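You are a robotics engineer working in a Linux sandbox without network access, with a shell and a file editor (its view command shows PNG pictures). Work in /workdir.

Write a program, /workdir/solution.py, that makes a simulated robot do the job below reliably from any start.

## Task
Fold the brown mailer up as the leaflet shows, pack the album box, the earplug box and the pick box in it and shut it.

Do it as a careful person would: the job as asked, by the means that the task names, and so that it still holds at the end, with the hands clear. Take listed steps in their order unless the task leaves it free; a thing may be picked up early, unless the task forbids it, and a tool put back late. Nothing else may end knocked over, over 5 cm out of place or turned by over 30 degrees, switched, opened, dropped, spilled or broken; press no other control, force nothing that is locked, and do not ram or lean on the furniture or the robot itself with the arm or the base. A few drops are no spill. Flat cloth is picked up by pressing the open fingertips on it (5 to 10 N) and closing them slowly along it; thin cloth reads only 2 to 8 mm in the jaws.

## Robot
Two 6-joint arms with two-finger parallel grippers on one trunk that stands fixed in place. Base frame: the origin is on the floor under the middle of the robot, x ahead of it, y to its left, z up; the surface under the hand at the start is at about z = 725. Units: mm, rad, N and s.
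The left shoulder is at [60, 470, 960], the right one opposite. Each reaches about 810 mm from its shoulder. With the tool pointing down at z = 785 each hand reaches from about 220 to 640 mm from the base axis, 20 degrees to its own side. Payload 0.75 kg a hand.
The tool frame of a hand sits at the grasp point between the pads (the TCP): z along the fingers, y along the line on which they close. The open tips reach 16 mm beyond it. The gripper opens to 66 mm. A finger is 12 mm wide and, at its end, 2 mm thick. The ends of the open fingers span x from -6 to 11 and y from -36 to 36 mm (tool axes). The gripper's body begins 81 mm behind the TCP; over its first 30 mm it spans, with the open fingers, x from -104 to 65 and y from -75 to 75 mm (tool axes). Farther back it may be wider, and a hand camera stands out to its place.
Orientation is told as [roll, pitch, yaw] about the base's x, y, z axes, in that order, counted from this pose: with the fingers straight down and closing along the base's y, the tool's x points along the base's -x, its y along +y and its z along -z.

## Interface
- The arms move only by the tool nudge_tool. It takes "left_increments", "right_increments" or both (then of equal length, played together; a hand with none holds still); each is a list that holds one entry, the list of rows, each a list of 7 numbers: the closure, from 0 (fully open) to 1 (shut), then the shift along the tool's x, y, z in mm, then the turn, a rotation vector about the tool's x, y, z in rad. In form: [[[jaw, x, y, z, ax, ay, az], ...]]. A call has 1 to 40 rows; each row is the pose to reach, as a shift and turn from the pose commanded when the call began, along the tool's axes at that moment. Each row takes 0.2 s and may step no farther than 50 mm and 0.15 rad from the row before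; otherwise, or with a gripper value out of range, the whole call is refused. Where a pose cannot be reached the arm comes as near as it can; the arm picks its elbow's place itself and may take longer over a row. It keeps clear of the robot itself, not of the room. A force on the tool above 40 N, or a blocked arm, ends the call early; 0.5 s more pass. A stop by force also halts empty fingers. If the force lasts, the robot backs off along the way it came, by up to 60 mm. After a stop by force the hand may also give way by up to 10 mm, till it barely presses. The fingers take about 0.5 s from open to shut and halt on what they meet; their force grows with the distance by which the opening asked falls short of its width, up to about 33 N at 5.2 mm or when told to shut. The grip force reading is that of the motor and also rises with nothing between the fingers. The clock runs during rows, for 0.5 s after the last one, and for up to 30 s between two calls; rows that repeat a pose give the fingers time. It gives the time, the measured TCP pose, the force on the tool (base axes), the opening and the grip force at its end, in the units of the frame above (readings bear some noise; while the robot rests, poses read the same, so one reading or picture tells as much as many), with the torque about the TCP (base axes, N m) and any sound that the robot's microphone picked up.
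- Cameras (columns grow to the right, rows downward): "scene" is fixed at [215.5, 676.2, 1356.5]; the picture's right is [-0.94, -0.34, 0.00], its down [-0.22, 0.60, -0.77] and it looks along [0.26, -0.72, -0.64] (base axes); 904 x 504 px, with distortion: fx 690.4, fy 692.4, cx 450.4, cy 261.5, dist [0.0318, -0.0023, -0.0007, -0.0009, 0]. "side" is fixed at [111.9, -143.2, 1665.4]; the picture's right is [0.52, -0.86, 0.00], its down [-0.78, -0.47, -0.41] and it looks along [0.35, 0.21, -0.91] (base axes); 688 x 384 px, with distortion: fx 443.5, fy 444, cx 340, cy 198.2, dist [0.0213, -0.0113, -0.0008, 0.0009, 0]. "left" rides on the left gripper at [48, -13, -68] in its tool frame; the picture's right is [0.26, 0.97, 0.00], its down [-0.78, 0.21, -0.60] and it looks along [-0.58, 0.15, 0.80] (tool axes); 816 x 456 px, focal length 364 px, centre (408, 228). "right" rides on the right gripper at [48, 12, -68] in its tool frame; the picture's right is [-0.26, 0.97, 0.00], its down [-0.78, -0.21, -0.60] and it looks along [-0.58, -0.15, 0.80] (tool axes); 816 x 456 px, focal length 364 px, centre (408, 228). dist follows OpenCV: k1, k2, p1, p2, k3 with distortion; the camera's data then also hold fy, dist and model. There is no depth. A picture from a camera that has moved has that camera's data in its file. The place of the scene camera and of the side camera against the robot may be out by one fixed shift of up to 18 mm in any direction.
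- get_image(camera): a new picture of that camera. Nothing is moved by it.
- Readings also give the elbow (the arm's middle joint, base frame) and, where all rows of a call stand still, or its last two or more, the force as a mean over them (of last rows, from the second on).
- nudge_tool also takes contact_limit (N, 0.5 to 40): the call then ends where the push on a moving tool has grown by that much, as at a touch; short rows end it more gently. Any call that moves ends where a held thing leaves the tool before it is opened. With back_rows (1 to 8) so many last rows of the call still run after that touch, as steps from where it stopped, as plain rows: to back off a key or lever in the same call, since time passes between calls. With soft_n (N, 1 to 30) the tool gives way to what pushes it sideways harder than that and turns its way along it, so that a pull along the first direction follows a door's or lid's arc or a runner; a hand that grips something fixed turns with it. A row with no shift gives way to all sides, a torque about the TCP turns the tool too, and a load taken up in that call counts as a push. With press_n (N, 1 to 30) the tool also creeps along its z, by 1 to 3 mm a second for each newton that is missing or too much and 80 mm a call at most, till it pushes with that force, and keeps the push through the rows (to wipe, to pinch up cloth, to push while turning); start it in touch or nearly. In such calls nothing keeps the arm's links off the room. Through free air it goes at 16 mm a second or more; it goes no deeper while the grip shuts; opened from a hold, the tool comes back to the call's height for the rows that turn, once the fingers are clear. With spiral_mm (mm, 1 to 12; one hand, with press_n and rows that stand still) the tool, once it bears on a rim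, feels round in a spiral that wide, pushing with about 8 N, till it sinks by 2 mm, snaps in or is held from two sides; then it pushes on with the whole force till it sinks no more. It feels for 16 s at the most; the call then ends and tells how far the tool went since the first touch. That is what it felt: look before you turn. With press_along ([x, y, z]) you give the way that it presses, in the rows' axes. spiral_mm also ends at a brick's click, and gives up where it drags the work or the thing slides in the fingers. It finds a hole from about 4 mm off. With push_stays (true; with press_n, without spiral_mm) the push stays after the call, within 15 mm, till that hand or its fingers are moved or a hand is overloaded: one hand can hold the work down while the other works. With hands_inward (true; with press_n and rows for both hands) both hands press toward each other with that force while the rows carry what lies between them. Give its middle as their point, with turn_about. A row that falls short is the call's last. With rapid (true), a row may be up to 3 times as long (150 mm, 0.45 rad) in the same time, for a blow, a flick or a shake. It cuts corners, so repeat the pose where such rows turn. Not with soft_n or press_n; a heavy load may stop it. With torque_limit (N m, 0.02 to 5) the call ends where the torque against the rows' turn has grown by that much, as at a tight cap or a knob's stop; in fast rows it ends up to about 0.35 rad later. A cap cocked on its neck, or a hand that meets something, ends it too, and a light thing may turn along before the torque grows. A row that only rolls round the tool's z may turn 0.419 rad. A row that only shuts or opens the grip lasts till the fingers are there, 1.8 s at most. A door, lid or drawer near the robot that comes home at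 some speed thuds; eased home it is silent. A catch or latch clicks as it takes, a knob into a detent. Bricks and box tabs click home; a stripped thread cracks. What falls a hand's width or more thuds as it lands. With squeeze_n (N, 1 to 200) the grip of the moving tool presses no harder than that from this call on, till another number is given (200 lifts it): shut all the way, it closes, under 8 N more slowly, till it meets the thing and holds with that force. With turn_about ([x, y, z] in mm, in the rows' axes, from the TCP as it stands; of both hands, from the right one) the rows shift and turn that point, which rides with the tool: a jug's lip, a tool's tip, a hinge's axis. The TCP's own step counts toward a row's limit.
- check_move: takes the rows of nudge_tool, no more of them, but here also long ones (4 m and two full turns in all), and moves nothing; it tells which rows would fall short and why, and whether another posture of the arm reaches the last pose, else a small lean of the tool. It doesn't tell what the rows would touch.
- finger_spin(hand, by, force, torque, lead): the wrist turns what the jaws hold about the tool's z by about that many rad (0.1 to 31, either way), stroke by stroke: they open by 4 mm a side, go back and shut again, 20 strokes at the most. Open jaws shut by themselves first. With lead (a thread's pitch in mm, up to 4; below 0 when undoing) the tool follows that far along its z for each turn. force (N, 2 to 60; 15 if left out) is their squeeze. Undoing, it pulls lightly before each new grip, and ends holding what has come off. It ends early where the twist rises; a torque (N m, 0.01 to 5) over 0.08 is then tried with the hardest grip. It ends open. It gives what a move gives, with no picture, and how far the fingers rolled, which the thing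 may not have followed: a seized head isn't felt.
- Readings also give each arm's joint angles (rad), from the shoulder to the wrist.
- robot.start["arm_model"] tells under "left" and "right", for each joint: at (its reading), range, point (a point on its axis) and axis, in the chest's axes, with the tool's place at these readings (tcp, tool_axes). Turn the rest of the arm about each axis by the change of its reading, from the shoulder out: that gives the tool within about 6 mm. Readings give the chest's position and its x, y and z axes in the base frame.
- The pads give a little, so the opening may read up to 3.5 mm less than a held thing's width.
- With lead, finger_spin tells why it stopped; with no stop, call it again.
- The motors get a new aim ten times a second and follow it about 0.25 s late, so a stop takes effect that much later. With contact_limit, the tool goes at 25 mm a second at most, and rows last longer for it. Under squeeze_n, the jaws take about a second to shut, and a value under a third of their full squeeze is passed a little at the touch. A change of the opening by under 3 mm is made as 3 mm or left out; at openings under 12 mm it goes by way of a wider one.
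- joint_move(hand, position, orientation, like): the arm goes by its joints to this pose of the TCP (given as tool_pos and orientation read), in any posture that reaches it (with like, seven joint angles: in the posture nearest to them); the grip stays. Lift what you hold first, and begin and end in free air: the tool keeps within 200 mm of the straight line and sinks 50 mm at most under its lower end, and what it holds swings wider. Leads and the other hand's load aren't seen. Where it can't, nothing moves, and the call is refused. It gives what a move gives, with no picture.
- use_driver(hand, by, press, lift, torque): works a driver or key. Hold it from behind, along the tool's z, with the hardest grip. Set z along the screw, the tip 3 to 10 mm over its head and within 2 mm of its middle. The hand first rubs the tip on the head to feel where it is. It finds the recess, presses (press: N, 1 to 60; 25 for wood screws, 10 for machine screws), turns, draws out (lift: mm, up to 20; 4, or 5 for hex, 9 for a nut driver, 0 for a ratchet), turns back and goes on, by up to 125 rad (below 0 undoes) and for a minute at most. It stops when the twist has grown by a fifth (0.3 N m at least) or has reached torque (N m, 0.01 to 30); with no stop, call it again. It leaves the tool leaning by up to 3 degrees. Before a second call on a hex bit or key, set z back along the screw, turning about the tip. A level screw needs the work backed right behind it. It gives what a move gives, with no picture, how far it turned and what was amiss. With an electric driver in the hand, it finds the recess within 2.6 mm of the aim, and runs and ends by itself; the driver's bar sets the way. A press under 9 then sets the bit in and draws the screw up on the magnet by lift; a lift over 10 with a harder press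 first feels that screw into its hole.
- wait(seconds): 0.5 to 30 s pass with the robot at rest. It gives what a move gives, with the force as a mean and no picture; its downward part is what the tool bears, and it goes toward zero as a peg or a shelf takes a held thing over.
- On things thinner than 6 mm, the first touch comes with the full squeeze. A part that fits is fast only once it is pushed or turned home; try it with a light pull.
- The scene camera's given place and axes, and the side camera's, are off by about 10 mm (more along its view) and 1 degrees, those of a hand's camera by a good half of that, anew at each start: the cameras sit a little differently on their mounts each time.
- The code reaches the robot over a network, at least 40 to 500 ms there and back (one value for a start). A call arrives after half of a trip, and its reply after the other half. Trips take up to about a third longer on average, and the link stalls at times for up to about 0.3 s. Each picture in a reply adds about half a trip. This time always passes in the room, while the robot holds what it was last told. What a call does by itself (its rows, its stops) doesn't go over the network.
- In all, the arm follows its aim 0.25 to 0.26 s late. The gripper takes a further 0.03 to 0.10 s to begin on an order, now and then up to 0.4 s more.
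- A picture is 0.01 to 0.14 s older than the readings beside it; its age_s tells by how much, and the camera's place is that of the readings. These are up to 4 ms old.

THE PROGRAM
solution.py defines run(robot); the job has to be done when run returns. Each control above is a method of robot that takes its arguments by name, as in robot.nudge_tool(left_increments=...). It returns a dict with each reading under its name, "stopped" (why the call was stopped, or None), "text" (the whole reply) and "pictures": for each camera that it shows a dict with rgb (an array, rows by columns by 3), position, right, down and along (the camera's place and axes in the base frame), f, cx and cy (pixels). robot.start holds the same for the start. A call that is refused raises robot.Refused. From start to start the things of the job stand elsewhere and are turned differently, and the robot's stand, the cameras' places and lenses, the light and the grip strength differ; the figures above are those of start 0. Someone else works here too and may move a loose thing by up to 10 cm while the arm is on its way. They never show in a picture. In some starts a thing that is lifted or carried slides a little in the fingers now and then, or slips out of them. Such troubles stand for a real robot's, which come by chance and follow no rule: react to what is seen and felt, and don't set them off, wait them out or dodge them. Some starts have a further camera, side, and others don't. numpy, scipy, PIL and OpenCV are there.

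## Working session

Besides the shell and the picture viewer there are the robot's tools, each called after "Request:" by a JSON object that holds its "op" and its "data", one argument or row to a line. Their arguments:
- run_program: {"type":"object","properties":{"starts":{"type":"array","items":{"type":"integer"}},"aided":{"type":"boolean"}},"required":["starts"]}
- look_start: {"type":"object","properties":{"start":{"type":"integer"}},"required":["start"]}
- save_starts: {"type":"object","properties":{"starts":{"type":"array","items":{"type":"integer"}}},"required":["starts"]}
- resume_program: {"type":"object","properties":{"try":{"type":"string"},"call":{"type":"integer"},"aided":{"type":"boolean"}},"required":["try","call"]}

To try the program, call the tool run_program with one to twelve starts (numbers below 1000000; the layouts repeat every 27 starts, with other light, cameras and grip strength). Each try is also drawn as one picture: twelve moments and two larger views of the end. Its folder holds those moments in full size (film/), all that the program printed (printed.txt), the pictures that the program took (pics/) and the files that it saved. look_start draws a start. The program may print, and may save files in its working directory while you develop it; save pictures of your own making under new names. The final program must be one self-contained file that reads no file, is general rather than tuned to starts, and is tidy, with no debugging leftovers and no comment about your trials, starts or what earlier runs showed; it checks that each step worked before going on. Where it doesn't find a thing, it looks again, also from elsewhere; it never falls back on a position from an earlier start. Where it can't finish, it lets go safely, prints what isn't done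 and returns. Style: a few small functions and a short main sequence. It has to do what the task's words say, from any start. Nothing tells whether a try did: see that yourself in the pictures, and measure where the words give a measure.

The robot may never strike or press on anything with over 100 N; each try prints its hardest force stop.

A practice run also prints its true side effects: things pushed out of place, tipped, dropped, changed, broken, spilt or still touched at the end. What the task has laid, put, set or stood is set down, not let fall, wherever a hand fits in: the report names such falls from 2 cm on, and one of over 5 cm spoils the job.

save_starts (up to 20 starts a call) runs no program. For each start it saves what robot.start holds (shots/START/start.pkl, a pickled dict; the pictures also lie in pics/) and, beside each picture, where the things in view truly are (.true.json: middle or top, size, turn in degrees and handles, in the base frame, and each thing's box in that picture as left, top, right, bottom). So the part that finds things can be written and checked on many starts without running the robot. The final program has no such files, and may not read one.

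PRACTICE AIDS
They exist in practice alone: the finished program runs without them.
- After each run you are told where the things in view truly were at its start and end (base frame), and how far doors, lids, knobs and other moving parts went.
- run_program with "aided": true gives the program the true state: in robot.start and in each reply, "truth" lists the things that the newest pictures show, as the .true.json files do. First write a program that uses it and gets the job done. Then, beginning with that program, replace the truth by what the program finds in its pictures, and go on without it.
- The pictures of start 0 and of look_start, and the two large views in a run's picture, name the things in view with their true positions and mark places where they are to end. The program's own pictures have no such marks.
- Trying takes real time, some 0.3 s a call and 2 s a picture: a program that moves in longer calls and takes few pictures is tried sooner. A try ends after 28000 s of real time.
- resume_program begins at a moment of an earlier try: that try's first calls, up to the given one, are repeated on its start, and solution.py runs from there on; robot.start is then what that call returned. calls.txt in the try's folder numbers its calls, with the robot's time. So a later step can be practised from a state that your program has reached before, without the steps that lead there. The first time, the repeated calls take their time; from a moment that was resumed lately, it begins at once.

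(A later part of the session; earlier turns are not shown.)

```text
truly, parts that move: brown mailer right wall top turns from 90 (shut) to 0 (open) degrees: -0 at the start, -0 to 97.7 on the way, 90.3 at the end; brown mailer right outer wall turns from 90 (shut) to 0 (open) degrees: -0 at the start, -0.2 to 90.3 on the way, 89.6 at the end; brown mailer right inner wall turns from 90 (shut) to 0 (open) degrees: -0 at the start, -0 to 110.2 on the way, 90.1 at the end; brown mailer right front ear turns from 90 (shut) to 0 (open) degrees: -0 at the start, -15.6 to 151.4 on the way, 89.4 at the end; brown mailer right back ear turns from 90 (shut) to 0 (open) degrees: 0 at the start, -72.3 to 142.1 on the way, 89.4 at the end; brown mailer left inner wall turns from 90 (shut) to 0 (open) degrees: -0 at the start, -0 to 109.4 on the way, 89.5 at the end; brown mailer left wall top turns from 90 (shut) to 0 (open) degrees: -0 at the start, -0 to 98 on the way, 90.9 at the end; brown mailer front wall turns from 90 (shut) to 0 (open) degrees: 0 at the start, 0 to 144 on the way, 90.4 at the end
Trying again: the pick box is not where it was seen
The mailer is folded, packed and shut.

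start 2186: the program ran to its end; ended at 1192 s after 533 calls; force stops 0; side effects: none; picture: runs/063_start2186/film.png
truly, at the start (base frame, mm): brown mailer middle [319.0, -8.0, 726.0], turned -88.0 degrees; album box middle [429.0, 226.0, 733.0], turned 101.0 degrees; brown mailer inside top [323.0, -8.0, 728.0], turned -88.0 degrees; earplug box middle [519.0, -240.0, 733.0], turned 37.0 degrees; pick box middle [536.0, 250.0, 733.0], turned -73.0 degrees; brown mailer left inner wall middle [313.0, 188.0, 726.0], turned to -0.0 degrees (shut 90.0, open 0.0); brown mailer left wall top middle [314.0, 150.0, 726.0], turned to -0.0 degrees (shut 90.0, open 0.0); brown mailer left back ear middle [399.0, 96.0, 726.0], turned to 0.0 degrees (shut 90.0, open 0.0); brown mailer left outer wall middle [315.0, 111.0, 726.0], turned to -0.0 degrees (shut 90.0, open 0.0); brown mailer left lid wing middle [482.0, 95.0, 726.0], turned to 0.0 degrees (shut 90.0, open 0.0); brown mailer left front ear middle [233.0, 91.0, 726.0], turned to -0.0 degrees (shut 90.0, open 0.0); brown mailer back wall middle [403.0, -5.0, 726.0], turned to -0.0 degrees (shut 90.0, open 0.0); brown mailer right outer wall middle [323.0, -127.0, 726.0], turned to -0.0 degrees (shut 90.0, open 0.0); brown mailer right wall top middle [324.0, -165.0, 726.0], turned to -0.0 degrees (shut 90.0, open 0.0); brown mailer right back ear middle [405.0, -107.0, 726.0], turned to 0.0 degrees (shut 90.0, open 0.0); brown mailer right inner wall middle [325.0, -203.0, 726.0], turned to -0.0 degrees (shut 90.0, open 0.0)
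truly, at the end (base frame, mm): brown mailer left wall top middle [374.0, 76.0, 798.0], turned to 90.0 degrees (shut 90.0, open 0.0); brown mailer right wall top middle [375.0, -84.0, 797.0], turned to 90.5 degrees (shut 90.0, open 0.0); brown mailer left outer wall middle [374.0, 79.0, 762.0], turned to 89.6 degrees (shut 90.0, open 0.0); brown mailer left lid wing middle [377.0, 69.0, 770.0], turned to 88.2 degrees (shut 90.0, open 0.0); brown mailer right outer wall middle [375.0, -88.0, 762.0], turned to 89.6 degrees (shut 90.0, open 0.0); brown mailer right lid wing middle [378.0, -77.0, 770.0], turned to 88.2 degrees (shut 90.0, open 0.0); brown mailer left inner wall middle [374.0, 73.0, 763.0], turned to 90.4 degrees (shut 90.0, open 0.0); brown mailer right inner wall middle [375.0, -81.0, 763.0], turned to 89.9 degrees (shut 90.0, open 0.0); brown mailer lid middle [376.0, -4.0, 796.0], turned to 91.4 degrees (shut 90.0, open 0.0); brown mailer tuck flap middle [328.0, -4.0, 763.0], turned to 88.2 degrees (shut 90.0, open 0.0); brown mailer front wall middle [325.0, -4.0, 762.0], turned to 90.3 degrees (shut 90.0, open 0.0); brown mailer back wall middle [423.0, -4.0, 762.0], turned to 90.1 degrees (shut 90.0, open 0.0); mailer leaflet middle [740.0, -5.0, 858.0], turned -92.0 degrees
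truly, parts that move: brown mailer left inner wall turns from 90 (shut) to 0 (open) degrees: -0 at the start, -0 to 109.7 on the way, 90.4 at the end; brown mailer left wall top turns from 90 (shut) to 0 (open) degrees: -0 at the start, -0 to 98 on the way, 90 at the end; brown mailer left back ear turns from 90 (shut) to 0 (open) degrees: 0 at the start, -63.8 to 143.3 on the way, 89.4 at the end; brown mailer left outer wall turns from 90 (shut) to 0 (open) degrees: -0 at the start, -0.1 to 90.3 on the way, 89.6 at the end; brown mailer left lid wing turns from 90 (shut) to 0 (open) degrees: 0 at the start, -7.1 to 118.6 on the way, 88.2 at the end; brown mailer left front ear turns from 90 (shut) to 0 (open) degrees: -0 at the start, -27.1 to 153.4 on the way, 89.4 at the end; brown mailer back wall turns from 90 (shut) to 0 (open) degrees: -0 at the start, -0 to 159.2 on the way, 90.1 at the end; brown mailer right outer wall turns from 90 (shut) to 0 (open) degrees: -0 at the start, -0.1 to 90.3 on the way, 89.6 at the end
The mailer is folded, packed and shut.
```

View /workdir/runs/063_start2171/film.png

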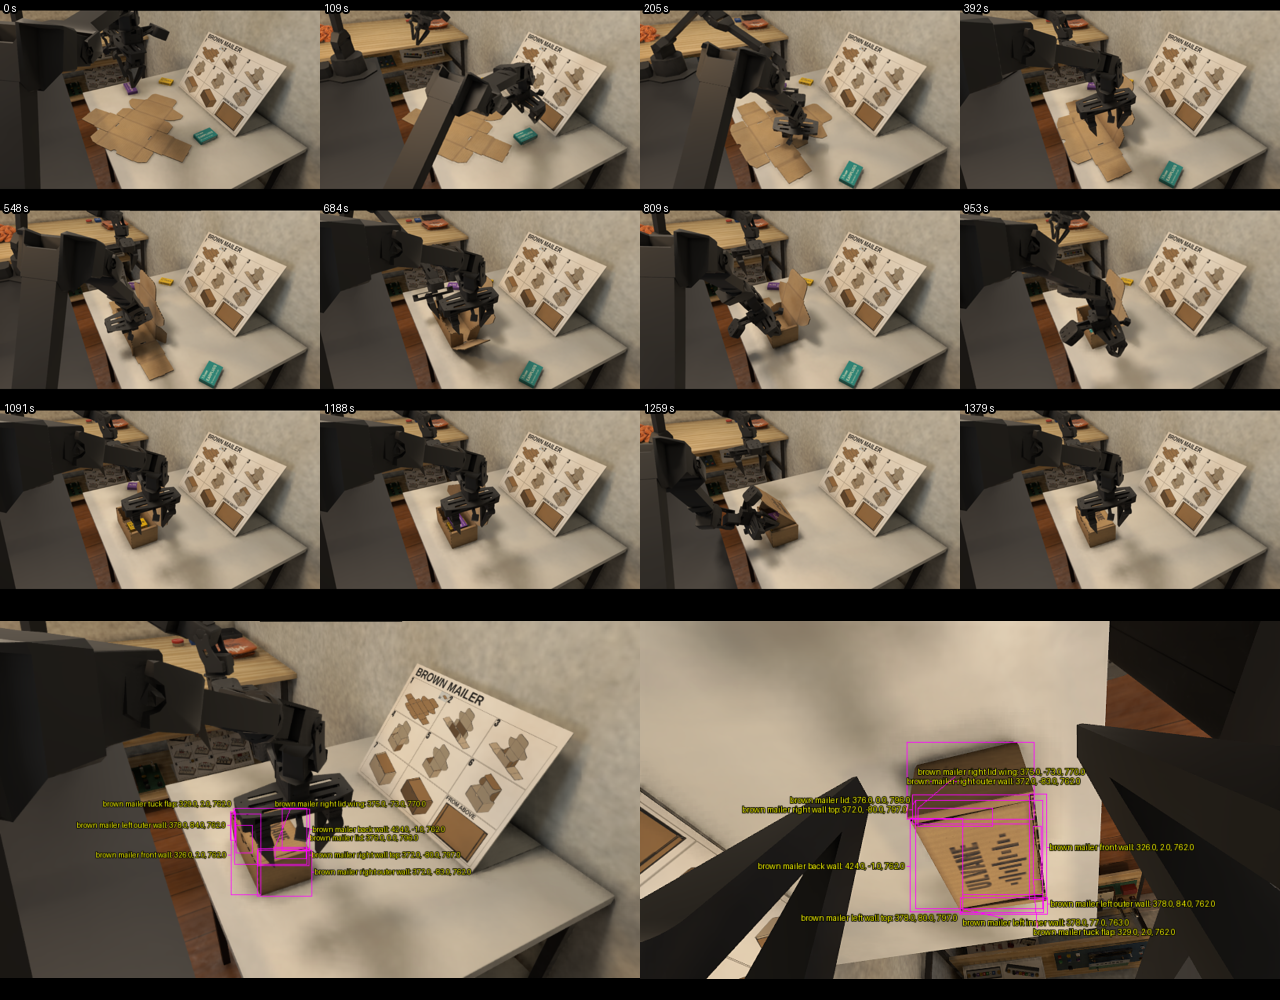

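```bash
cd /workdir; ls runs/063_start2171 runs/063_start2171/film; ls runs/063_start2171/pics | tail -40 | tr '\n' ' '; for d in runs/063_*; do echo $d $(cat $d/printed.txt | tr '\n' '|'); done; grep -il "thud\|crack" runs/063_*/calls.txt; head -5 runs/063_start2171/calls.txt | cut -c1-200
```

```text
runs/063_start2171:
calls.txt
film
film.png
pics
printed.txt
solution.py

runs/063_start2171/film:
00_0s.png
01_109s.png
02_205s.png
03_392s.png
04_548s.png
05_684s.png
06_809s.png
07_953s.png
08_1091s.png
09_1188s.png
10_1259s.png
11_1379s.png
565_side.json 565_side.png 566_right.json 566_right.png 575_scene.json 575_scene.png 576_side.json 576_side.png 577_left.json 577_left.png 585_scene.json 585_scene.png 586_side.json 586_side.png 587_left.json 587_left.png 603_scene.json 603_scene.png 604_side.json 604_side.png 605_left.json 605_left.png 606_right.json 606_right.png 616_scene.json 616_scene.png 617_side.json 617_side.png 618_left.json 618_left.png 619_right.json 619_right.png 629_scene.json 629_scene.png 630_side.json 630_side.png 631_left.json 631_left.png 632_right.json 632_right.png runs/063_start2161 The mailer is folded, packed and shut.|
runs/063_start2164 The mailer is folded, packed and shut.|
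runs/063_start2167 The mailer is folded, packed and shut.|
runs/063_start2168 The mailer is folded, packed and shut.|
runs/063_start2170 The mailer is folded, packed and shut.|
runs/063_start2171 Trying again: the pick box slid in the fingers|The mailer is folded, packed and shut.|
runs/063_start2172 The mailer is folded, packed and shut.|
runs/063_start2175 The mailer is folded, packed and shut.|
runs/063_start2180 Trying again: the album box is not where it was seen|The mailer is folded, packed and shut.|
runs/063_start2183 The mailer is folded, packed and shut.|
runs/063_start2184 Trying again: the pick box is not where it was seen|The mailer is folded, packed and shut.|
runs/063_start2186 The mailer is folded, packed and shut.|
1 1.3 s joint_move
2 2.8 s joint_move
3 2.9 s get_image
4 3.3 s get_image
5 3.6 s get_image
```

```bash
cd /workdir; cat > endm.py <<'E'
import glob,cv2,sys,numpy as np,json
ims=[]
for d in sorted(glob.glob('runs/'+sys.argv[1]+'_*')):
    R=sorted(glob.glob(d+'/pics/*_right.png')); S=sorted(glob.glob(d+'/pics/*_scene.png'))
    a=cv2.imread(R[-5])[60:400,200:620]; b=cv2.imread(R[-1])[60:400,200:620]; c=cv2.imread(S[-1])
    row=np.hstack([cv2.resize(a,(222,180)),cv2.resize(b,(222,180)),cv2.resize(c,(323,180))])
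    cv2.putText(row,d[-4:],(3,15),0,0.5,(0,0,255),2); ims.append(row)
cv2.imwrite('pics/endm.png',np.vstack([np.hstack(ims[i:i+2]) for i in range(0,len(ims),2)]))
E
python3 endm.py 063; cmp solution.py runs/063_start2171/solution.py && echo same
```

```text
same
```

View /workdir/pics/endm.png

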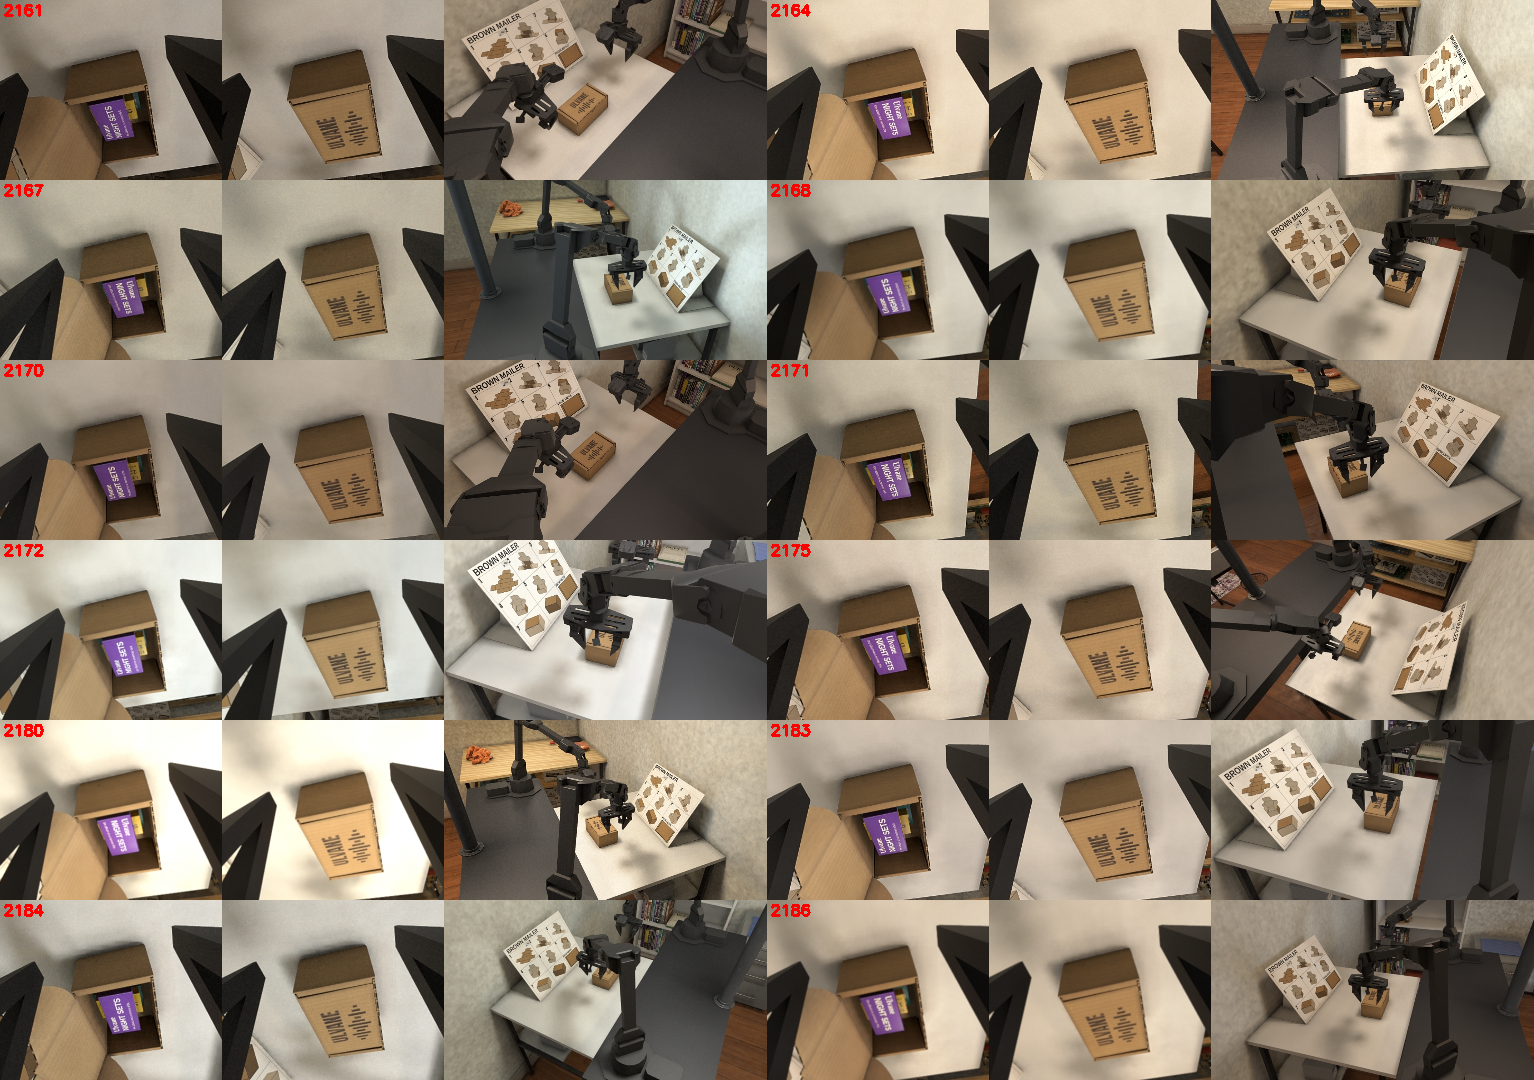

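```bash
cd /workdir; sed -n 1,22p solution.py; grep -nE "open\(|pickle|truth|imread|imwrite|np\.(load|save)|TODO|debug|start [0-9]|trial|earlier" solution.py; grep -n "print(" solution.py; python3 -m pyflakes solution.py 2>/dev/null | head
```

```text
"""Folds a roll-end mailer with two arms, packs three small boxes in it and shuts it.

Lengths are in mm and forces in N. The mailer's frame has its origin under the middle of the base, with u toward the lid and
v to the left. A pose on the table is (x, y, z, turn about z).
"""
from collections import namedtuple

import cv2
import numpy as np
from scipy.ndimage import binary_fill_holes
from scipy.optimize import least_squares
from scipy.spatial.transform import Rotation


class Failed(Exception):
    """A step could not be done."""


class Stopped(Failed):
    """The robot ended a move early."""


639:def fit(views, name, shape, guess, spread, trials=()):
642:    Each of the trials is a list of changes of the parameters, of which the one that covers the thing best is taken first.
647:    for changes in trials:
680:    trials = [varied(3, 2, range(-90, 90, 15)), varied(3, 0, range(-24, 25, 6)), varied(3, 1, range(-24, 25, 6))] * 2
681:    x, share = fit(views, name, lambda x: [placed(table_pose(x), box_solid(name))], [*pose[:2], np.degrees(pose[3])], np.array([30, 30, 90]), trials)
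693:    trials = [varied(len(guess), 3 + free.index(crease), range(-96, 97, 8)) for crease in creases]
696:        trials = [back, back - lid, *trials]
699:        trials = [shifts, *trials, shifts / 4, *trials]
700:    x, share = fit(views, "mailer", shape, guess, np.r_[10, 10, 4, [10] * len(free)] * (5 if wide else 1), trials)
1333:    trials = [varied(3, i, np.arange(-5, 6) * step) for i, step in enumerate((4, 2, 5))]
1334:    x, share = fit([look(arm.body, arm.hand)], name, lambda x: [p + (own @ slip(x)[1].T + slip(x)[0]) @ R.T], np.zeros(3), np.array([5, 2, 4]), trials)
776:            print(f"The {arm.hand} hand did not get clear: {problem}")
1406:def footprint(name, pose):
1414:    others, fingers = np.max([footprint(other, pose) for other, pose in body.boxes.items() if other != name], axis=0)
1419:        box, beside = footprint(name, pose)
1453:            print("Trying again:", problem)
1520:    names = [name for name in BOXES if (work_area(body) & footprint(name, body.boxes[name])[0]).any()]
1619:        print(f"The {arm.hand} wall stays up, but its tab was not heard to click.")
1739:            print(f"{stage.__name__}: {problem}")
1748:            print("Not done:", ", ".join(left.__name__ for left in STAGES[number:]))
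1750:    print("The mailer is folded, packed and shut.")
```

Request:
{"op": "run_program", "data": {
  "starts": [5400,5402,5403,5405,5406,5409,5413,5414,5416,5418,5422,5425],
  "aided": false
}}

```text
start 5400: the program ran to its end; ended at 1364 s after 568 calls; force stops 0; side effects: none; picture: runs/064_start5400/film.png
truly, at the start (base frame, mm): brown mailer middle [312.0, 41.0, 726.0], turned -83.0 degrees; album box middle [481.0, 294.0, 733.0], turned -93.0 degrees; brown mailer inside top [316.0, 42.0, 728.0], turned -83.0 degrees; earplug box middle [467.0, -282.0, 733.0], turned -159.0 degrees; pick box middle [588.0, 217.0, 733.0], turned -177.0 degrees; brown mailer right outer wall middle [327.0, -77.0, 726.0], turned to -0.0 degrees (shut 90.0, open 0.0); brown mailer right wall top middle [332.0, -115.0, 726.0], turned to -0.0 degrees (shut 90.0, open 0.0); brown mailer right inner wall middle [336.0, -153.0, 726.0], turned to -0.0 degrees (shut 90.0, open 0.0); brown mailer right back ear middle [407.0, -49.0, 726.0], turned to 0.0 degrees (shut 90.0, open 0.0); brown mailer right front ear middle [242.0, -69.0, 726.0], turned to -0.0 degrees (shut 90.0, open 0.0); brown mailer left back ear middle [382.0, 152.0, 726.0], turned to 0.0 degrees (shut 90.0, open 0.0); brown mailer left wall top middle [293.0, 198.0, 726.0], turned to -0.0 degrees (shut 90.0, open 0.0); brown mailer left inner wall middle [288.0, 236.0, 726.0], turned to -0.0 degrees (shut 90.0, open 0.0); brown mailer back wall middle [396.0, 52.0, 726.0], turned to -0.0 degrees (shut 90.0, open 0.0); brown mailer front wall middle [229.0, 31.0, 726.0], turned to 0.0 degrees (shut 90.0, open 0.0); brown mailer left outer wall middle [298.0, 160.0, 726.0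], turned to -0.0 degrees (shut 90.0, open 0.0)
truly, at the end (base frame, mm): brown mailer left wall top middle [371.0, 69.0, 798.0], turned to 89.9 degrees (shut 90.0, open 0.0); brown mailer right wall top middle [371.0, -91.0, 798.0], turned to 89.7 degrees (shut 90.0, open 0.0); brown mailer left outer wall middle [371.0, 73.0, 762.0], turned to 89.6 degrees (shut 90.0, open 0.0); brown mailer left lid wing middle [374.0, 62.0, 770.0], turned to 88.2 degrees (shut 90.0, open 0.0); brown mailer right outer wall middle [371.0, -95.0, 762.0], turned to 89.6 degrees (shut 90.0, open 0.0); brown mailer right lid wing middle [374.0, -84.0, 770.0], turned to 88.2 degrees (shut 90.0, open 0.0); brown mailer left inner wall middle [371.0, 66.0, 763.0], turned to 90.5 degrees (shut 90.0, open 0.0); brown mailer right inner wall middle [371.0, -88.0, 763.0], turned to 90.7 degrees (shut 90.0, open 0.0); brown mailer lid middle [373.0, -11.0, 796.0], turned to 91.4 degrees (shut 90.0, open 0.0); brown mailer tuck flap middle [325.0, -11.0, 763.0], turned to 88.2 degrees (shut 90.0, open 0.0); brown mailer front wall middle [322.0, -11.0, 762.0], turned to 90.4 degrees (shut 90.0, open 0.0); brown mailer back wall middle [420.0, -11.0, 762.0], turned to 89.9 degrees (shut 90.0, open 0.0); mailer leaflet middle [742.0, -65.0, 858.0], turned -89.0 degrees
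truly, parts that move: brown mailer right outer wall turns from 90 (shut) to 0 (open) degrees: -0 at the start, -0.2 to 90.3 on the way, 89.6 at the end; brown mailer right wall top turns from 90 (shut) to 0 (open) degrees: -0 at the start, -0 to 97.8 on the way, 89.7 at the end; brown mailer right inner wall turns from 90 (shut) to 0 (open) degrees: -0 at the start, -0.1 to 110 on the way, 90.7 at the end; brown mailer right back ear turns from 90 (shut) to 0 (open) degrees: 0 at the start, -62.9 to 139.3 on the way, 89.4 at the end; brown mailer right front ear turns from 90 (shut) to 0 (open) degrees: -0 at the start, -27.5 to 152.3 on the way, 89.4 at the end; brown mailer left back ear turns from 90 (shut) to 0 (open) degrees: 0 at the start, -62.9 to 148.3 on the way, 89.4 at the end; brown mailer left wall top turns from 90 (shut) to 0 (open) degrees: -0 at the start, -0 to 98 on the way, 89.9 at the end; brown mailer left inner wall turns from 90 (shut) to 0 (open) degrees: -0 at the start, -0 to 109.6 on the way, 90.5 at the end
The mailer is folded, packed and shut.

start 5402: the program ran to its end; ended at 1469 s after 568 calls; force stops 0; side effects: none; picture: runs/064_start5402/film.png
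truly, at the start (base frame, mm): brown mailer middle [293.0, 12.0, 726.0], turned -74.0 degrees; album box middle [250.0, 302.0, 733.0], turned 164.0 degrees; brown mailer inside top [297.0, 13.0, 728.0], turned -74.0 degrees; earplug box middle [442.0, -245.0, 733.0], turned 31.0 degrees; pick box middle [465.0, 276.0, 733.0], turned -103.0 degrees; brown mailer right outer wall middle [327.0, -102.0, 726.0], turned to -0.0 degrees (shut 90.0, open 0.0); brown mailer right wall top middle [338.0, -140.0, 726.0], turned to -0.0 degrees (shut 90.0, open 0.0); brown mailer right back ear middle [401.0, -62.0, 726.0], turned to 0.0 degrees (shut 90.0, open 0.0); brown mailer right inner wall middle [348.0, -176.0, 726.0], turned to -0.0 degrees (shut 90.0, open 0.0); brown mailer right front ear middle [242.0, -109.0, 726.0], turned to -0.0 degrees (shut 90.0, open 0.0); brown mailer left lid wing middle [425.0, 153.0, 726.0], turned to 0.0 degrees (shut 90.0, open 0.0); brown mailer back wall middle [374.0, 36.0, 726.0], turned to -0.0 degrees (shut 90.0, open 0.0); brown mailer front wall middle [212.0, -12.0, 726.0], turned to 0.0 degrees (shut 90.0, open 0.0); brown mailer left back ear middle [344.0, 133.0, 726.0], turned to 0.0 degrees (shut 90.0, open 0.0); brown mailer right lid wing middle [480.0, -35.0, 726.0], turned to 0.0 degrees (shut 90.0, open 0.0); brown mailer left inner wall middle [237.0, 199.0, 726.0], turned to -0.0 degrees (shut 90.0, open 0.0)
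truly, at the end (base frame, mm): brown mailer left wall top middle [368.0, 75.0, 798.0], turned to 90.3 degrees (shut 90.0, open 0.0); brown mailer right wall top middle [370.0, -86.0, 798.0], turned to 89.7 degrees (shut 90.0, open 0.0); brown mailer left outer wall middle [368.0, 78.0, 762.0], turned to 89.6 degrees (shut 90.0, open 0.0); brown mailer left lid wing middle [372.0, 67.0, 771.0], turned to 88.2 degrees (shut 90.0, open 0.0); brown mailer right outer wall middle [370.0, -89.0, 762.0], turned to 89.6 degrees (shut 90.0, open 0.0); brown mailer right lid wing middle [373.0, -78.0, 771.0], turned to 88.2 degrees (shut 90.0, open 0.0); brown mailer left inner wall middle [368.0, 72.0, 763.0], turned to 90.0 degrees (shut 90.0, open 0.0); brown mailer right inner wall middle [370.0, -82.0, 763.0], turned to 90.7 degrees (shut 90.0, open 0.0); brown mailer lid middle [371.0, -5.0, 796.0], turned to 91.4 degrees (shut 90.0, open 0.0); brown mailer tuck flap middle [323.0, -6.0, 763.0], turned to 88.2 degrees (shut 90.0, open 0.0); brown mailer front wall middle [320.0, -6.0, 762.0], turned to 90.5 degrees (shut 90.0, open 0.0); brown mailer back wall middle [418.0, -5.0, 762.0], turned to 89.8 degrees (shut 90.0, open 0.0); mailer leaflet middle [696.0, -10.0, 858.0], turned -92.0 degrees
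truly, parts that move: brown mailer right outer wall turns from 90 (shut) to 0 (open) degrees: -0 at the start, -0.1 to 90.3 on the way, 89.6 at the end; brown mailer right wall top turns from 90 (shut) to 0 (open) degrees: -0 at the start, -0 to 97.9 on the way, 89.7 at the end; brown mailer right back ear turns from 90 (shut) to 0 (open) degrees: 0 at the start, -62.1 to 141.8 on the way, 89.4 at the end; brown mailer right inner wall turns from 90 (shut) to 0 (open) degrees: -0 at the start, -0.1 to 109.9 on the way, 90.7 at the end; brown mailer right front ear turns from 90 (shut) to 0 (open) degrees: -0 at the start, -26.5 to 152.6 on the way, 89.4 at the end; brown mailer left lid wing turns from 90 (shut) to 0 (open) degrees: 0 at the start, -4.3 to 119 on the way, 88.2 at the end; brown mailer back wall turns from 90 (shut) to 0 (open) degrees: -0 at the start, -0 to 158.7 on the way, 89.8 at the end; brown mailer front wall turns from 90 (shut) to 0 (open) degrees: 0 at the start, 0 to 148.1 on the way, 90.5 at the end
The mailer is folded, packed and shut.

start 5403: the program ran to its end; ended at 1209 s after 558 calls; force stops 0; side effects: none; picture: runs/064_start5403/film.png
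truly, at the start (base frame, mm): brown mailer middle [326.0, 16.0, 726.0], turned -99.0 degrees; album box middle [671.0, 254.0, 733.0], turned -18.0 degrees; brown mailer inside top [329.0, 16.0, 728.0], turned -99.0 degrees; earplug box middle [404.0, -344.0, 733.0], turned -138.0 degrees; pick box middle [592.0, 175.0, 733.0], turned -176.0 degrees; brown mailer right back ear middle [392.0, -97.0, 726.0], turned to 0.0 degrees (shut 90.0, open 0.0); brown mailer right lid wing middle [474.0, -107.0, 726.0], turned to 0.0 degrees (shut 90.0, open 0.0); brown mailer right outer wall middle [307.0, -101.0, 726.0], turned to -0.0 degrees (shut 90.0, open 0.0); brown mailer right wall top middle [301.0, -140.0, 726.0], turned to -0.0 degrees (shut 90.0, open 0.0); brown mailer back wall middle [409.0, 3.0, 726.0], turned to -0.0 degrees (shut 90.0, open 0.0); brown mailer right inner wall middle [295.0, -177.0, 726.0], turned to -0.0 degrees (shut 90.0, open 0.0); brown mailer lid middle [491.0, -10.0, 726.0], turned to -0.0 degrees (shut 90.0, open 0.0); brown mailer left inner wall middle [356.0, 210.0, 726.0], turned to -0.0 degrees (shut 90.0, open 0.0); brown mailer right front ear middle [228.0, -71.0, 726.0], turned to -0.0 degrees (shut 90.0, open 0.0); brown mailer left wall top middle [350.0, 172.0, 726.0], turned to -0.0 degrees (shut 90.0, open 0.0); brown mailer left outer wall middle [344.0, 134.0, 726.0], turned to -0.0 degrees (shut 90.0, open 0.0)
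truly, at the end (base frame, mm): brown mailer left wall top middle [372.0, 72.0, 798.0], turned to 89.7 degrees (shut 90.0, open 0.0); brown mailer right wall top middle [373.0, -89.0, 798.0], turned to 90.1 degrees (shut 90.0, open 0.0); brown mailer left outer wall middle [372.0, 75.0, 762.0], turned to 89.6 degrees (shut 90.0, open 0.0); brown mailer left lid wing middle [375.0, 64.0, 770.0], turned to 88.2 degrees (shut 90.0, open 0.0); brown mailer right outer wall middle [373.0, -92.0, 762.0], turned to 89.6 degrees (shut 90.0, open 0.0); brown mailer right lid wing middle [377.0, -81.0, 770.0], turned to 88.2 degrees (shut 90.0, open 0.0); brown mailer left inner wall middle [372.0, 68.0, 763.0], turned to 90.7 degrees (shut 90.0, open 0.0); brown mailer right inner wall middle [373.0, -85.0, 763.0], turned to 90.3 degrees (shut 90.0, open 0.0); brown mailer lid middle [374.0, -9.0, 796.0], turned to 91.4 degrees (shut 90.0, open 0.0); brown mailer tuck flap middle [327.0, -9.0, 763.0], turned to 88.2 degrees (shut 90.0, open 0.0); brown mailer front wall middle [324.0, -9.0, 762.0], turned to 90.4 degrees (shut 90.0, open 0.0); brown mailer back wall middle [422.0, -8.0, 762.0], turned to 90.0 degrees (shut 90.0, open 0.0)
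truly, parts that move: brown mailer right back ear turns from 90 (shut) to 0 (open) degrees: 0 at the start, -61.4 to 139.6 on the way, 89.4 at the end; brown mailer right lid wing turns from 90 (shut) to 0 (open) degrees: 0 at the start, 0 to 99.7 on the way, 88.2 at the end; brown mailer right outer wall turns from 90 (shut) to 0 (open) degrees: -0 at the start, -0.1 to 90.3 on the way, 89.6 at the end; brown mailer right wall top turns from 90 (shut) to 0 (open) degrees: -0 at the start, -0 to 97.9 on the way, 90.1 at the end; brown mailer back wall turns from 90 (shut) to 0 (open) degrees: -0 at the start, -0 to 158.5 on the way, 90 at the end; brown mailer right inner wall turns from 90 (shut) to 0 (open) degrees: -0 at the start, -0.1 to 110.4 on the way, 90.3 at the end; brown mailer lid turns from 90 (shut) to 0 (open) degrees: -0 at the start, -48.4 to 91.5 on the way, 91.4 at the end; brown mailer left inner wall turns from 90 (shut) to 0 (open) degrees: -0 at the start, -0 to 110 on the way, 90.7 at the end
The mailer is folded, packed and shut.

start 5405: the program ran to its end; ended at 1326 s after 542 calls; force stops 0; side effects: none; picture: runs/064_start5405/film.png
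truly, at the start (base frame, mm): brown mailer middle [234.0, -48.0, 726.0], turned -102.0 degrees; album box middle [438.0, 131.0, 733.0], turned -124.0 degrees; brown mailer inside top [238.0, -49.0, 728.0], turned -102.0 degrees; earplug box middle [520.0, -291.0, 733.0], turned 40.0 degrees; pick box middle [547.0, 210.0, 733.0], turned 19.0 degrees; brown mailer left inner wall middle [274.0, 143.0, 726.0], turned to -0.0 degrees (shut 90.0, open 0.0); brown mailer left wall top middle [266.0, 106.0, 726.0], turned to -0.0 degrees (shut 90.0, open 0.0); brown mailer left outer wall middle [258.0, 68.0, 726.0], turned to -0.0 degrees (shut 90.0, open 0.0); brown mailer right lid wing middle [377.0, -178.0, 726.0], turned to 0.0 degrees (shut 90.0, open 0.0); brown mailer left back ear middle [336.0, 34.0, 726.0], turned to 0.0 degrees (shut 90.0, open 0.0); brown mailer right back ear middle [294.0, -165.0, 726.0], turned to 0.0 degrees (shut 90.0, open 0.0); brown mailer left front ear middle [174.0, 68.0, 726.0], turned to -0.0 degrees (shut 90.0, open 0.0); brown mailer left lid wing middle [417.0, 14.0, 726.0], turned to 0.0 degrees (shut 90.0, open 0.0); brown mailer lid middle [398.0, -83.0, 726.0], turned to -0.0 degrees (shut 90.0, open 0.0); brown mailer tuck flap middle [475.0, -99.0, 726.0], turned to -0.0 degrees (shut 90.0, open 0.0); brown mailer back wall middle [317.0, -66.0, 726.0], turned to -0.0 degrees (shut 90.0, open 0.0)
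truly, at the end (base frame, mm): brown mailer right wall top middle [374.0, -78.0, 797.0], turned to 91.1 degrees (shut 90.0, open 0.0); brown mailer left wall top middle [367.0, 83.0, 797.0], turned to 90.5 degrees (shut 90.0, open 0.0); brown mailer right outer wall middle [375.0, -81.0, 762.0], turned to 89.6 degrees (shut 90.0, open 0.0); brown mailer right lid wing middle [377.0, -70.0, 770.0], turned to 88.2 degrees (shut 90.0, open 0.0); brown mailer left outer wall middle [366.0, 86.0, 762.0], turned to 89.6 degrees (shut 90.0, open 0.0); brown mailer left lid wing middle [370.0, 75.0, 770.0], turned to 88.2 degrees (shut 90.0, open 0.0); brown mailer right inner wall middle [374.0, -74.0, 763.0], turned to 89.3 degrees (shut 90.0, open 0.0); brown mailer left inner wall middle [367.0, 79.0, 763.0], turned to 89.8 degrees (shut 90.0, open 0.0); brown mailer lid middle [372.0, 3.0, 796.0], turned to 91.4 degrees (shut 90.0, open 0.0); brown mailer tuck flap middle [325.0, 0.0, 763.0], turned to 88.2 degrees (shut 90.0, open 0.0); brown mailer front wall middle [322.0, 0.0, 762.0], turned to 90.3 degrees (shut 90.0, open 0.0); brown mailer back wall middle [419.0, 5.0, 762.0], turned to 90.0 degrees (shut 90.0, open 0.0); mailer leaflet middle [694.0, -100.0, 858.0], turned -90.0 degrees
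truly, parts that move: brown mailer left inner wall turns from 90 (shut) to 0 (open) degrees: -0 at the start, -0 to 110.3 on the way, 89.8 at the end; brown mailer left wall top turns from 90 (shut) to 0 (open) degrees: -0 at the start, -0 to 98 on the way, 90.5 at the end; brown mailer left outer wall turns from 90 (shut) to 0 (open) degrees: -0 at the start, -0.1 to 90.3 on the way, 89.6 at the end; brown mailer right lid wing turns from 90 (shut) to 0 (open) degrees: 0 at the start, 0 to 100.4 on the way, 88.2 at the end; brown mailer left back ear turns from 90 (shut) to 0 (open) degrees: 0 at the start, -60 to 145.7 on the way, 89.4 at the end; brown mailer right back ear turns from 90 (shut) to 0 (open) degrees: 0 at the start, -60 to 147.7 on the way, 89.4 at the end; brown mailer left front ear turns from 90 (shut) to 0 (open) degrees: -0 at the start, -26.1 to 153.5 on the way, 89.4 at the end; brown mailer left lid wing turns from 90 (shut) to 0 (open) degrees: 0 at the start, -4.3 to 119.7 on the way, 88.2 at the end
The mailer is folded, packed and shut.

start 5406: the program ran to its end; ended at 1242 s after 560 calls; force stops 0; side effects: none; picture: runs/064_start5406/film.png
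truly, at the start (base frame, mm): brown mailer middle [258.0, 11.0, 726.0], turned -104.0 degrees; album box middle [429.0, 307.0, 733.0], turned 13.0 degrees; brown mailer inside top [262.0, 10.0, 728.0], turned -104.0 degrees; earplug box middle [367.0, -262.0, 733.0], turned -153.0 degrees; pick box middle [529.0, 148.0, 733.0], turned 62.0 degrees; brown mailer right lid wing middle [395.0, -125.0, 726.0], turned to 0.0 degrees (shut 90.0, open 0.0); brown mailer lid middle [420.0, -30.0, 726.0], turned to -0.0 degrees (shut 90.0, open 0.0); brown mailer right back ear middle [313.0, -108.0, 726.0], turned to 0.0 degrees (shut 90.0, open 0.0); brown mailer tuck flap middle [497.0, -50.0, 726.0], turned to -0.0 degrees (shut 90.0, open 0.0); brown mailer back wall middle [340.0, -10.0, 726.0], turned to -0.0 degrees (shut 90.0, open 0.0); brown mailer left lid wing middle [443.0, 65.0, 726.0], turned to 0.0 degrees (shut 90.0, open 0.0); brown mailer right outer wall middle [228.0, -104.0, 726.0], turned to -0.0 degrees (shut 90.0, open 0.0); brown mailer left back ear middle [363.0, 89.0, 726.0], turned to 0.0 degrees (shut 90.0, open 0.0); brown mailer right wall top middle [219.0, -142.0, 726.0], turned to -0.0 degrees (shut 90.0, open 0.0); brown mailer right inner wall middle [209.0, -178.0, 726.0], turned to -0.0 degrees (shut 90.0, open 0.0); brown mailer left outer wall middle [287.0, 127.0, 726.0], turned to -0.0 degrees (shut 90.0, open 0.0)
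truly, at the end (base frame, mm): brown mailer left wall top middle [372.0, 80.0, 798.0], turned to 89.8 degrees (shut 90.0, open 0.0); brown mailer right wall top middle [375.0, -80.0, 798.0], turned to 89.9 degrees (shut 90.0, open 0.0); brown mailer left lid wing middle [376.0, 73.0, 771.0], turned to 88.2 degrees (shut 90.0, open 0.0); brown mailer left outer wall middle [372.0, 84.0, 762.0], turned to 89.6 degrees (shut 90.0, open 0.0); brown mailer right outer wall middle [375.0, -83.0, 762.0], turned to 89.6 degrees (shut 90.0, open 0.0); brown mailer right lid wing middle [378.0, -73.0, 771.0], turned to 88.3 degrees (shut 90.0, open 0.0); brown mailer left inner wall middle [372.0, 77.0, 763.0], turned to 90.5 degrees (shut 90.0, open 0.0); brown mailer right inner wall middle [375.0, -77.0, 763.0], turned to 90.4 degrees (shut 90.0, open 0.0); brown mailer lid middle [375.0, 0.0, 796.0], turned to 91.4 degrees (shut 90.0, open 0.0); brown mailer tuck flap middle [328.0, -1.0, 763.0], turned to 88.2 degrees (shut 90.0, open 0.0); brown mailer front wall middle [325.0, -1.0, 762.0], turned to 90.5 degrees (shut 90.0, open 0.0); brown mailer back wall middle [423.0, 1.0, 762.0], turned to 89.9 degrees (shut 90.0, open 0.0); mailer leaflet middle [699.0, 34.0, 858.0], turned -91.0 degrees
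truly, parts that move: brown mailer right lid wing turns from 90 (shut) to 0 (open) degrees: 0 at the start, -0.3 to 99.3 on the way, 88.3 at the end; brown mailer lid turns from 90 (shut) to 0 (open) degrees: -0 at the start, -49.6 to 91.5 on the way, 91.4 at the end; brown mailer right back ear turns from 90 (shut) to 0 (open) degrees: 0 at the start, -63.3 to 139.9 on the way, 89.4 at the end; brown mailer tuck flap turns from 90 (shut) to 0 (open) degrees: -0 at the start, -1 to 121.2 on the way, 88.2 at the end; brown mailer back wall turns from 90 (shut) to 0 (open) degrees: -0 at the start, -0 to 159 on the way, 89.9 at the end; brown mailer left lid wing turns from 90 (shut) to 0 (open) degrees: 0 at the start, -3.9 to 120.7 on the way, 88.2 at the end; brown mailer right outer wall turns from 90 (shut) to 0 (open) degrees: -0 at the start, -0.1 to 90.3 on the way, 89.6 at the end; brown mailer left back ear turns from 90 (shut) to 0 (open) degrees: 0 at the start, -63.3 to 147.2 on the way, 89.4 at the end
The mailer is folded, packed and shut.

start 5409: the program ran to its end; ended at 1479 s after 596 calls; force stops 0; side effects: none; picture: runs/064_start5409/film.png
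truly, at the start (base frame, mm): brown mailer middle [279.0, -80.0, 726.0], turned -120.0 degrees; album box middle [241.0, 156.0, 733.0], turned 113.0 degrees; brown mailer inside top [283.0, -82.0, 728.0], turned -120.0 degrees; earplug box middle [436.0, -361.0, 733.0], turned -36.0 degrees; pick box middle [514.0, 124.0, 733.0], turned -37.0 degrees; brown mailer right lid wing middle [373.0, -249.0, 726.0], turned to 0.0 degrees (shut 90.0, open 0.0); brown mailer right back ear middle [299.0, -210.0, 726.0], turned to 0.0 degrees (shut 90.0, open 0.0); brown mailer lid middle [424.0, -165.0, 726.0], turned to -0.0 degrees (shut 90.0, open 0.0); brown mailer back wall middle [352.0, -123.0, 726.0], turned to -0.0 degrees (shut 90.0, open 0.0); brown mailer tuck flap middle [492.0, -205.0, 726.0], turned to -0.0 degrees (shut 90.0, open 0.0); brown mailer right outer wall middle [219.0, -183.0, 726.0], turned to -0.0 degrees (shut 90.0, open 0.0); brown mailer left inner wall middle [378.0, 89.0, 726.0], turned to -0.0 degrees (shut 90.0, open 0.0); brown mailer left lid wing middle [472.0, -80.0, 726.0], turned to 0.0 degrees (shut 90.0, open 0.0); brown mailer right wall top middle [199.0, -216.0, 726.0], turned to -0.0 degrees (shut 90.0, open 0.0); brown mailer left wall top middle [359.0, 56.0, 726.0], turned to -0.0 degrees (shut 90.0, open 0.0); brown mailer left back ear middle [402.0, -35.0, 726.0], turned to 0.0 degrees (shut 90.0, open 0.0)
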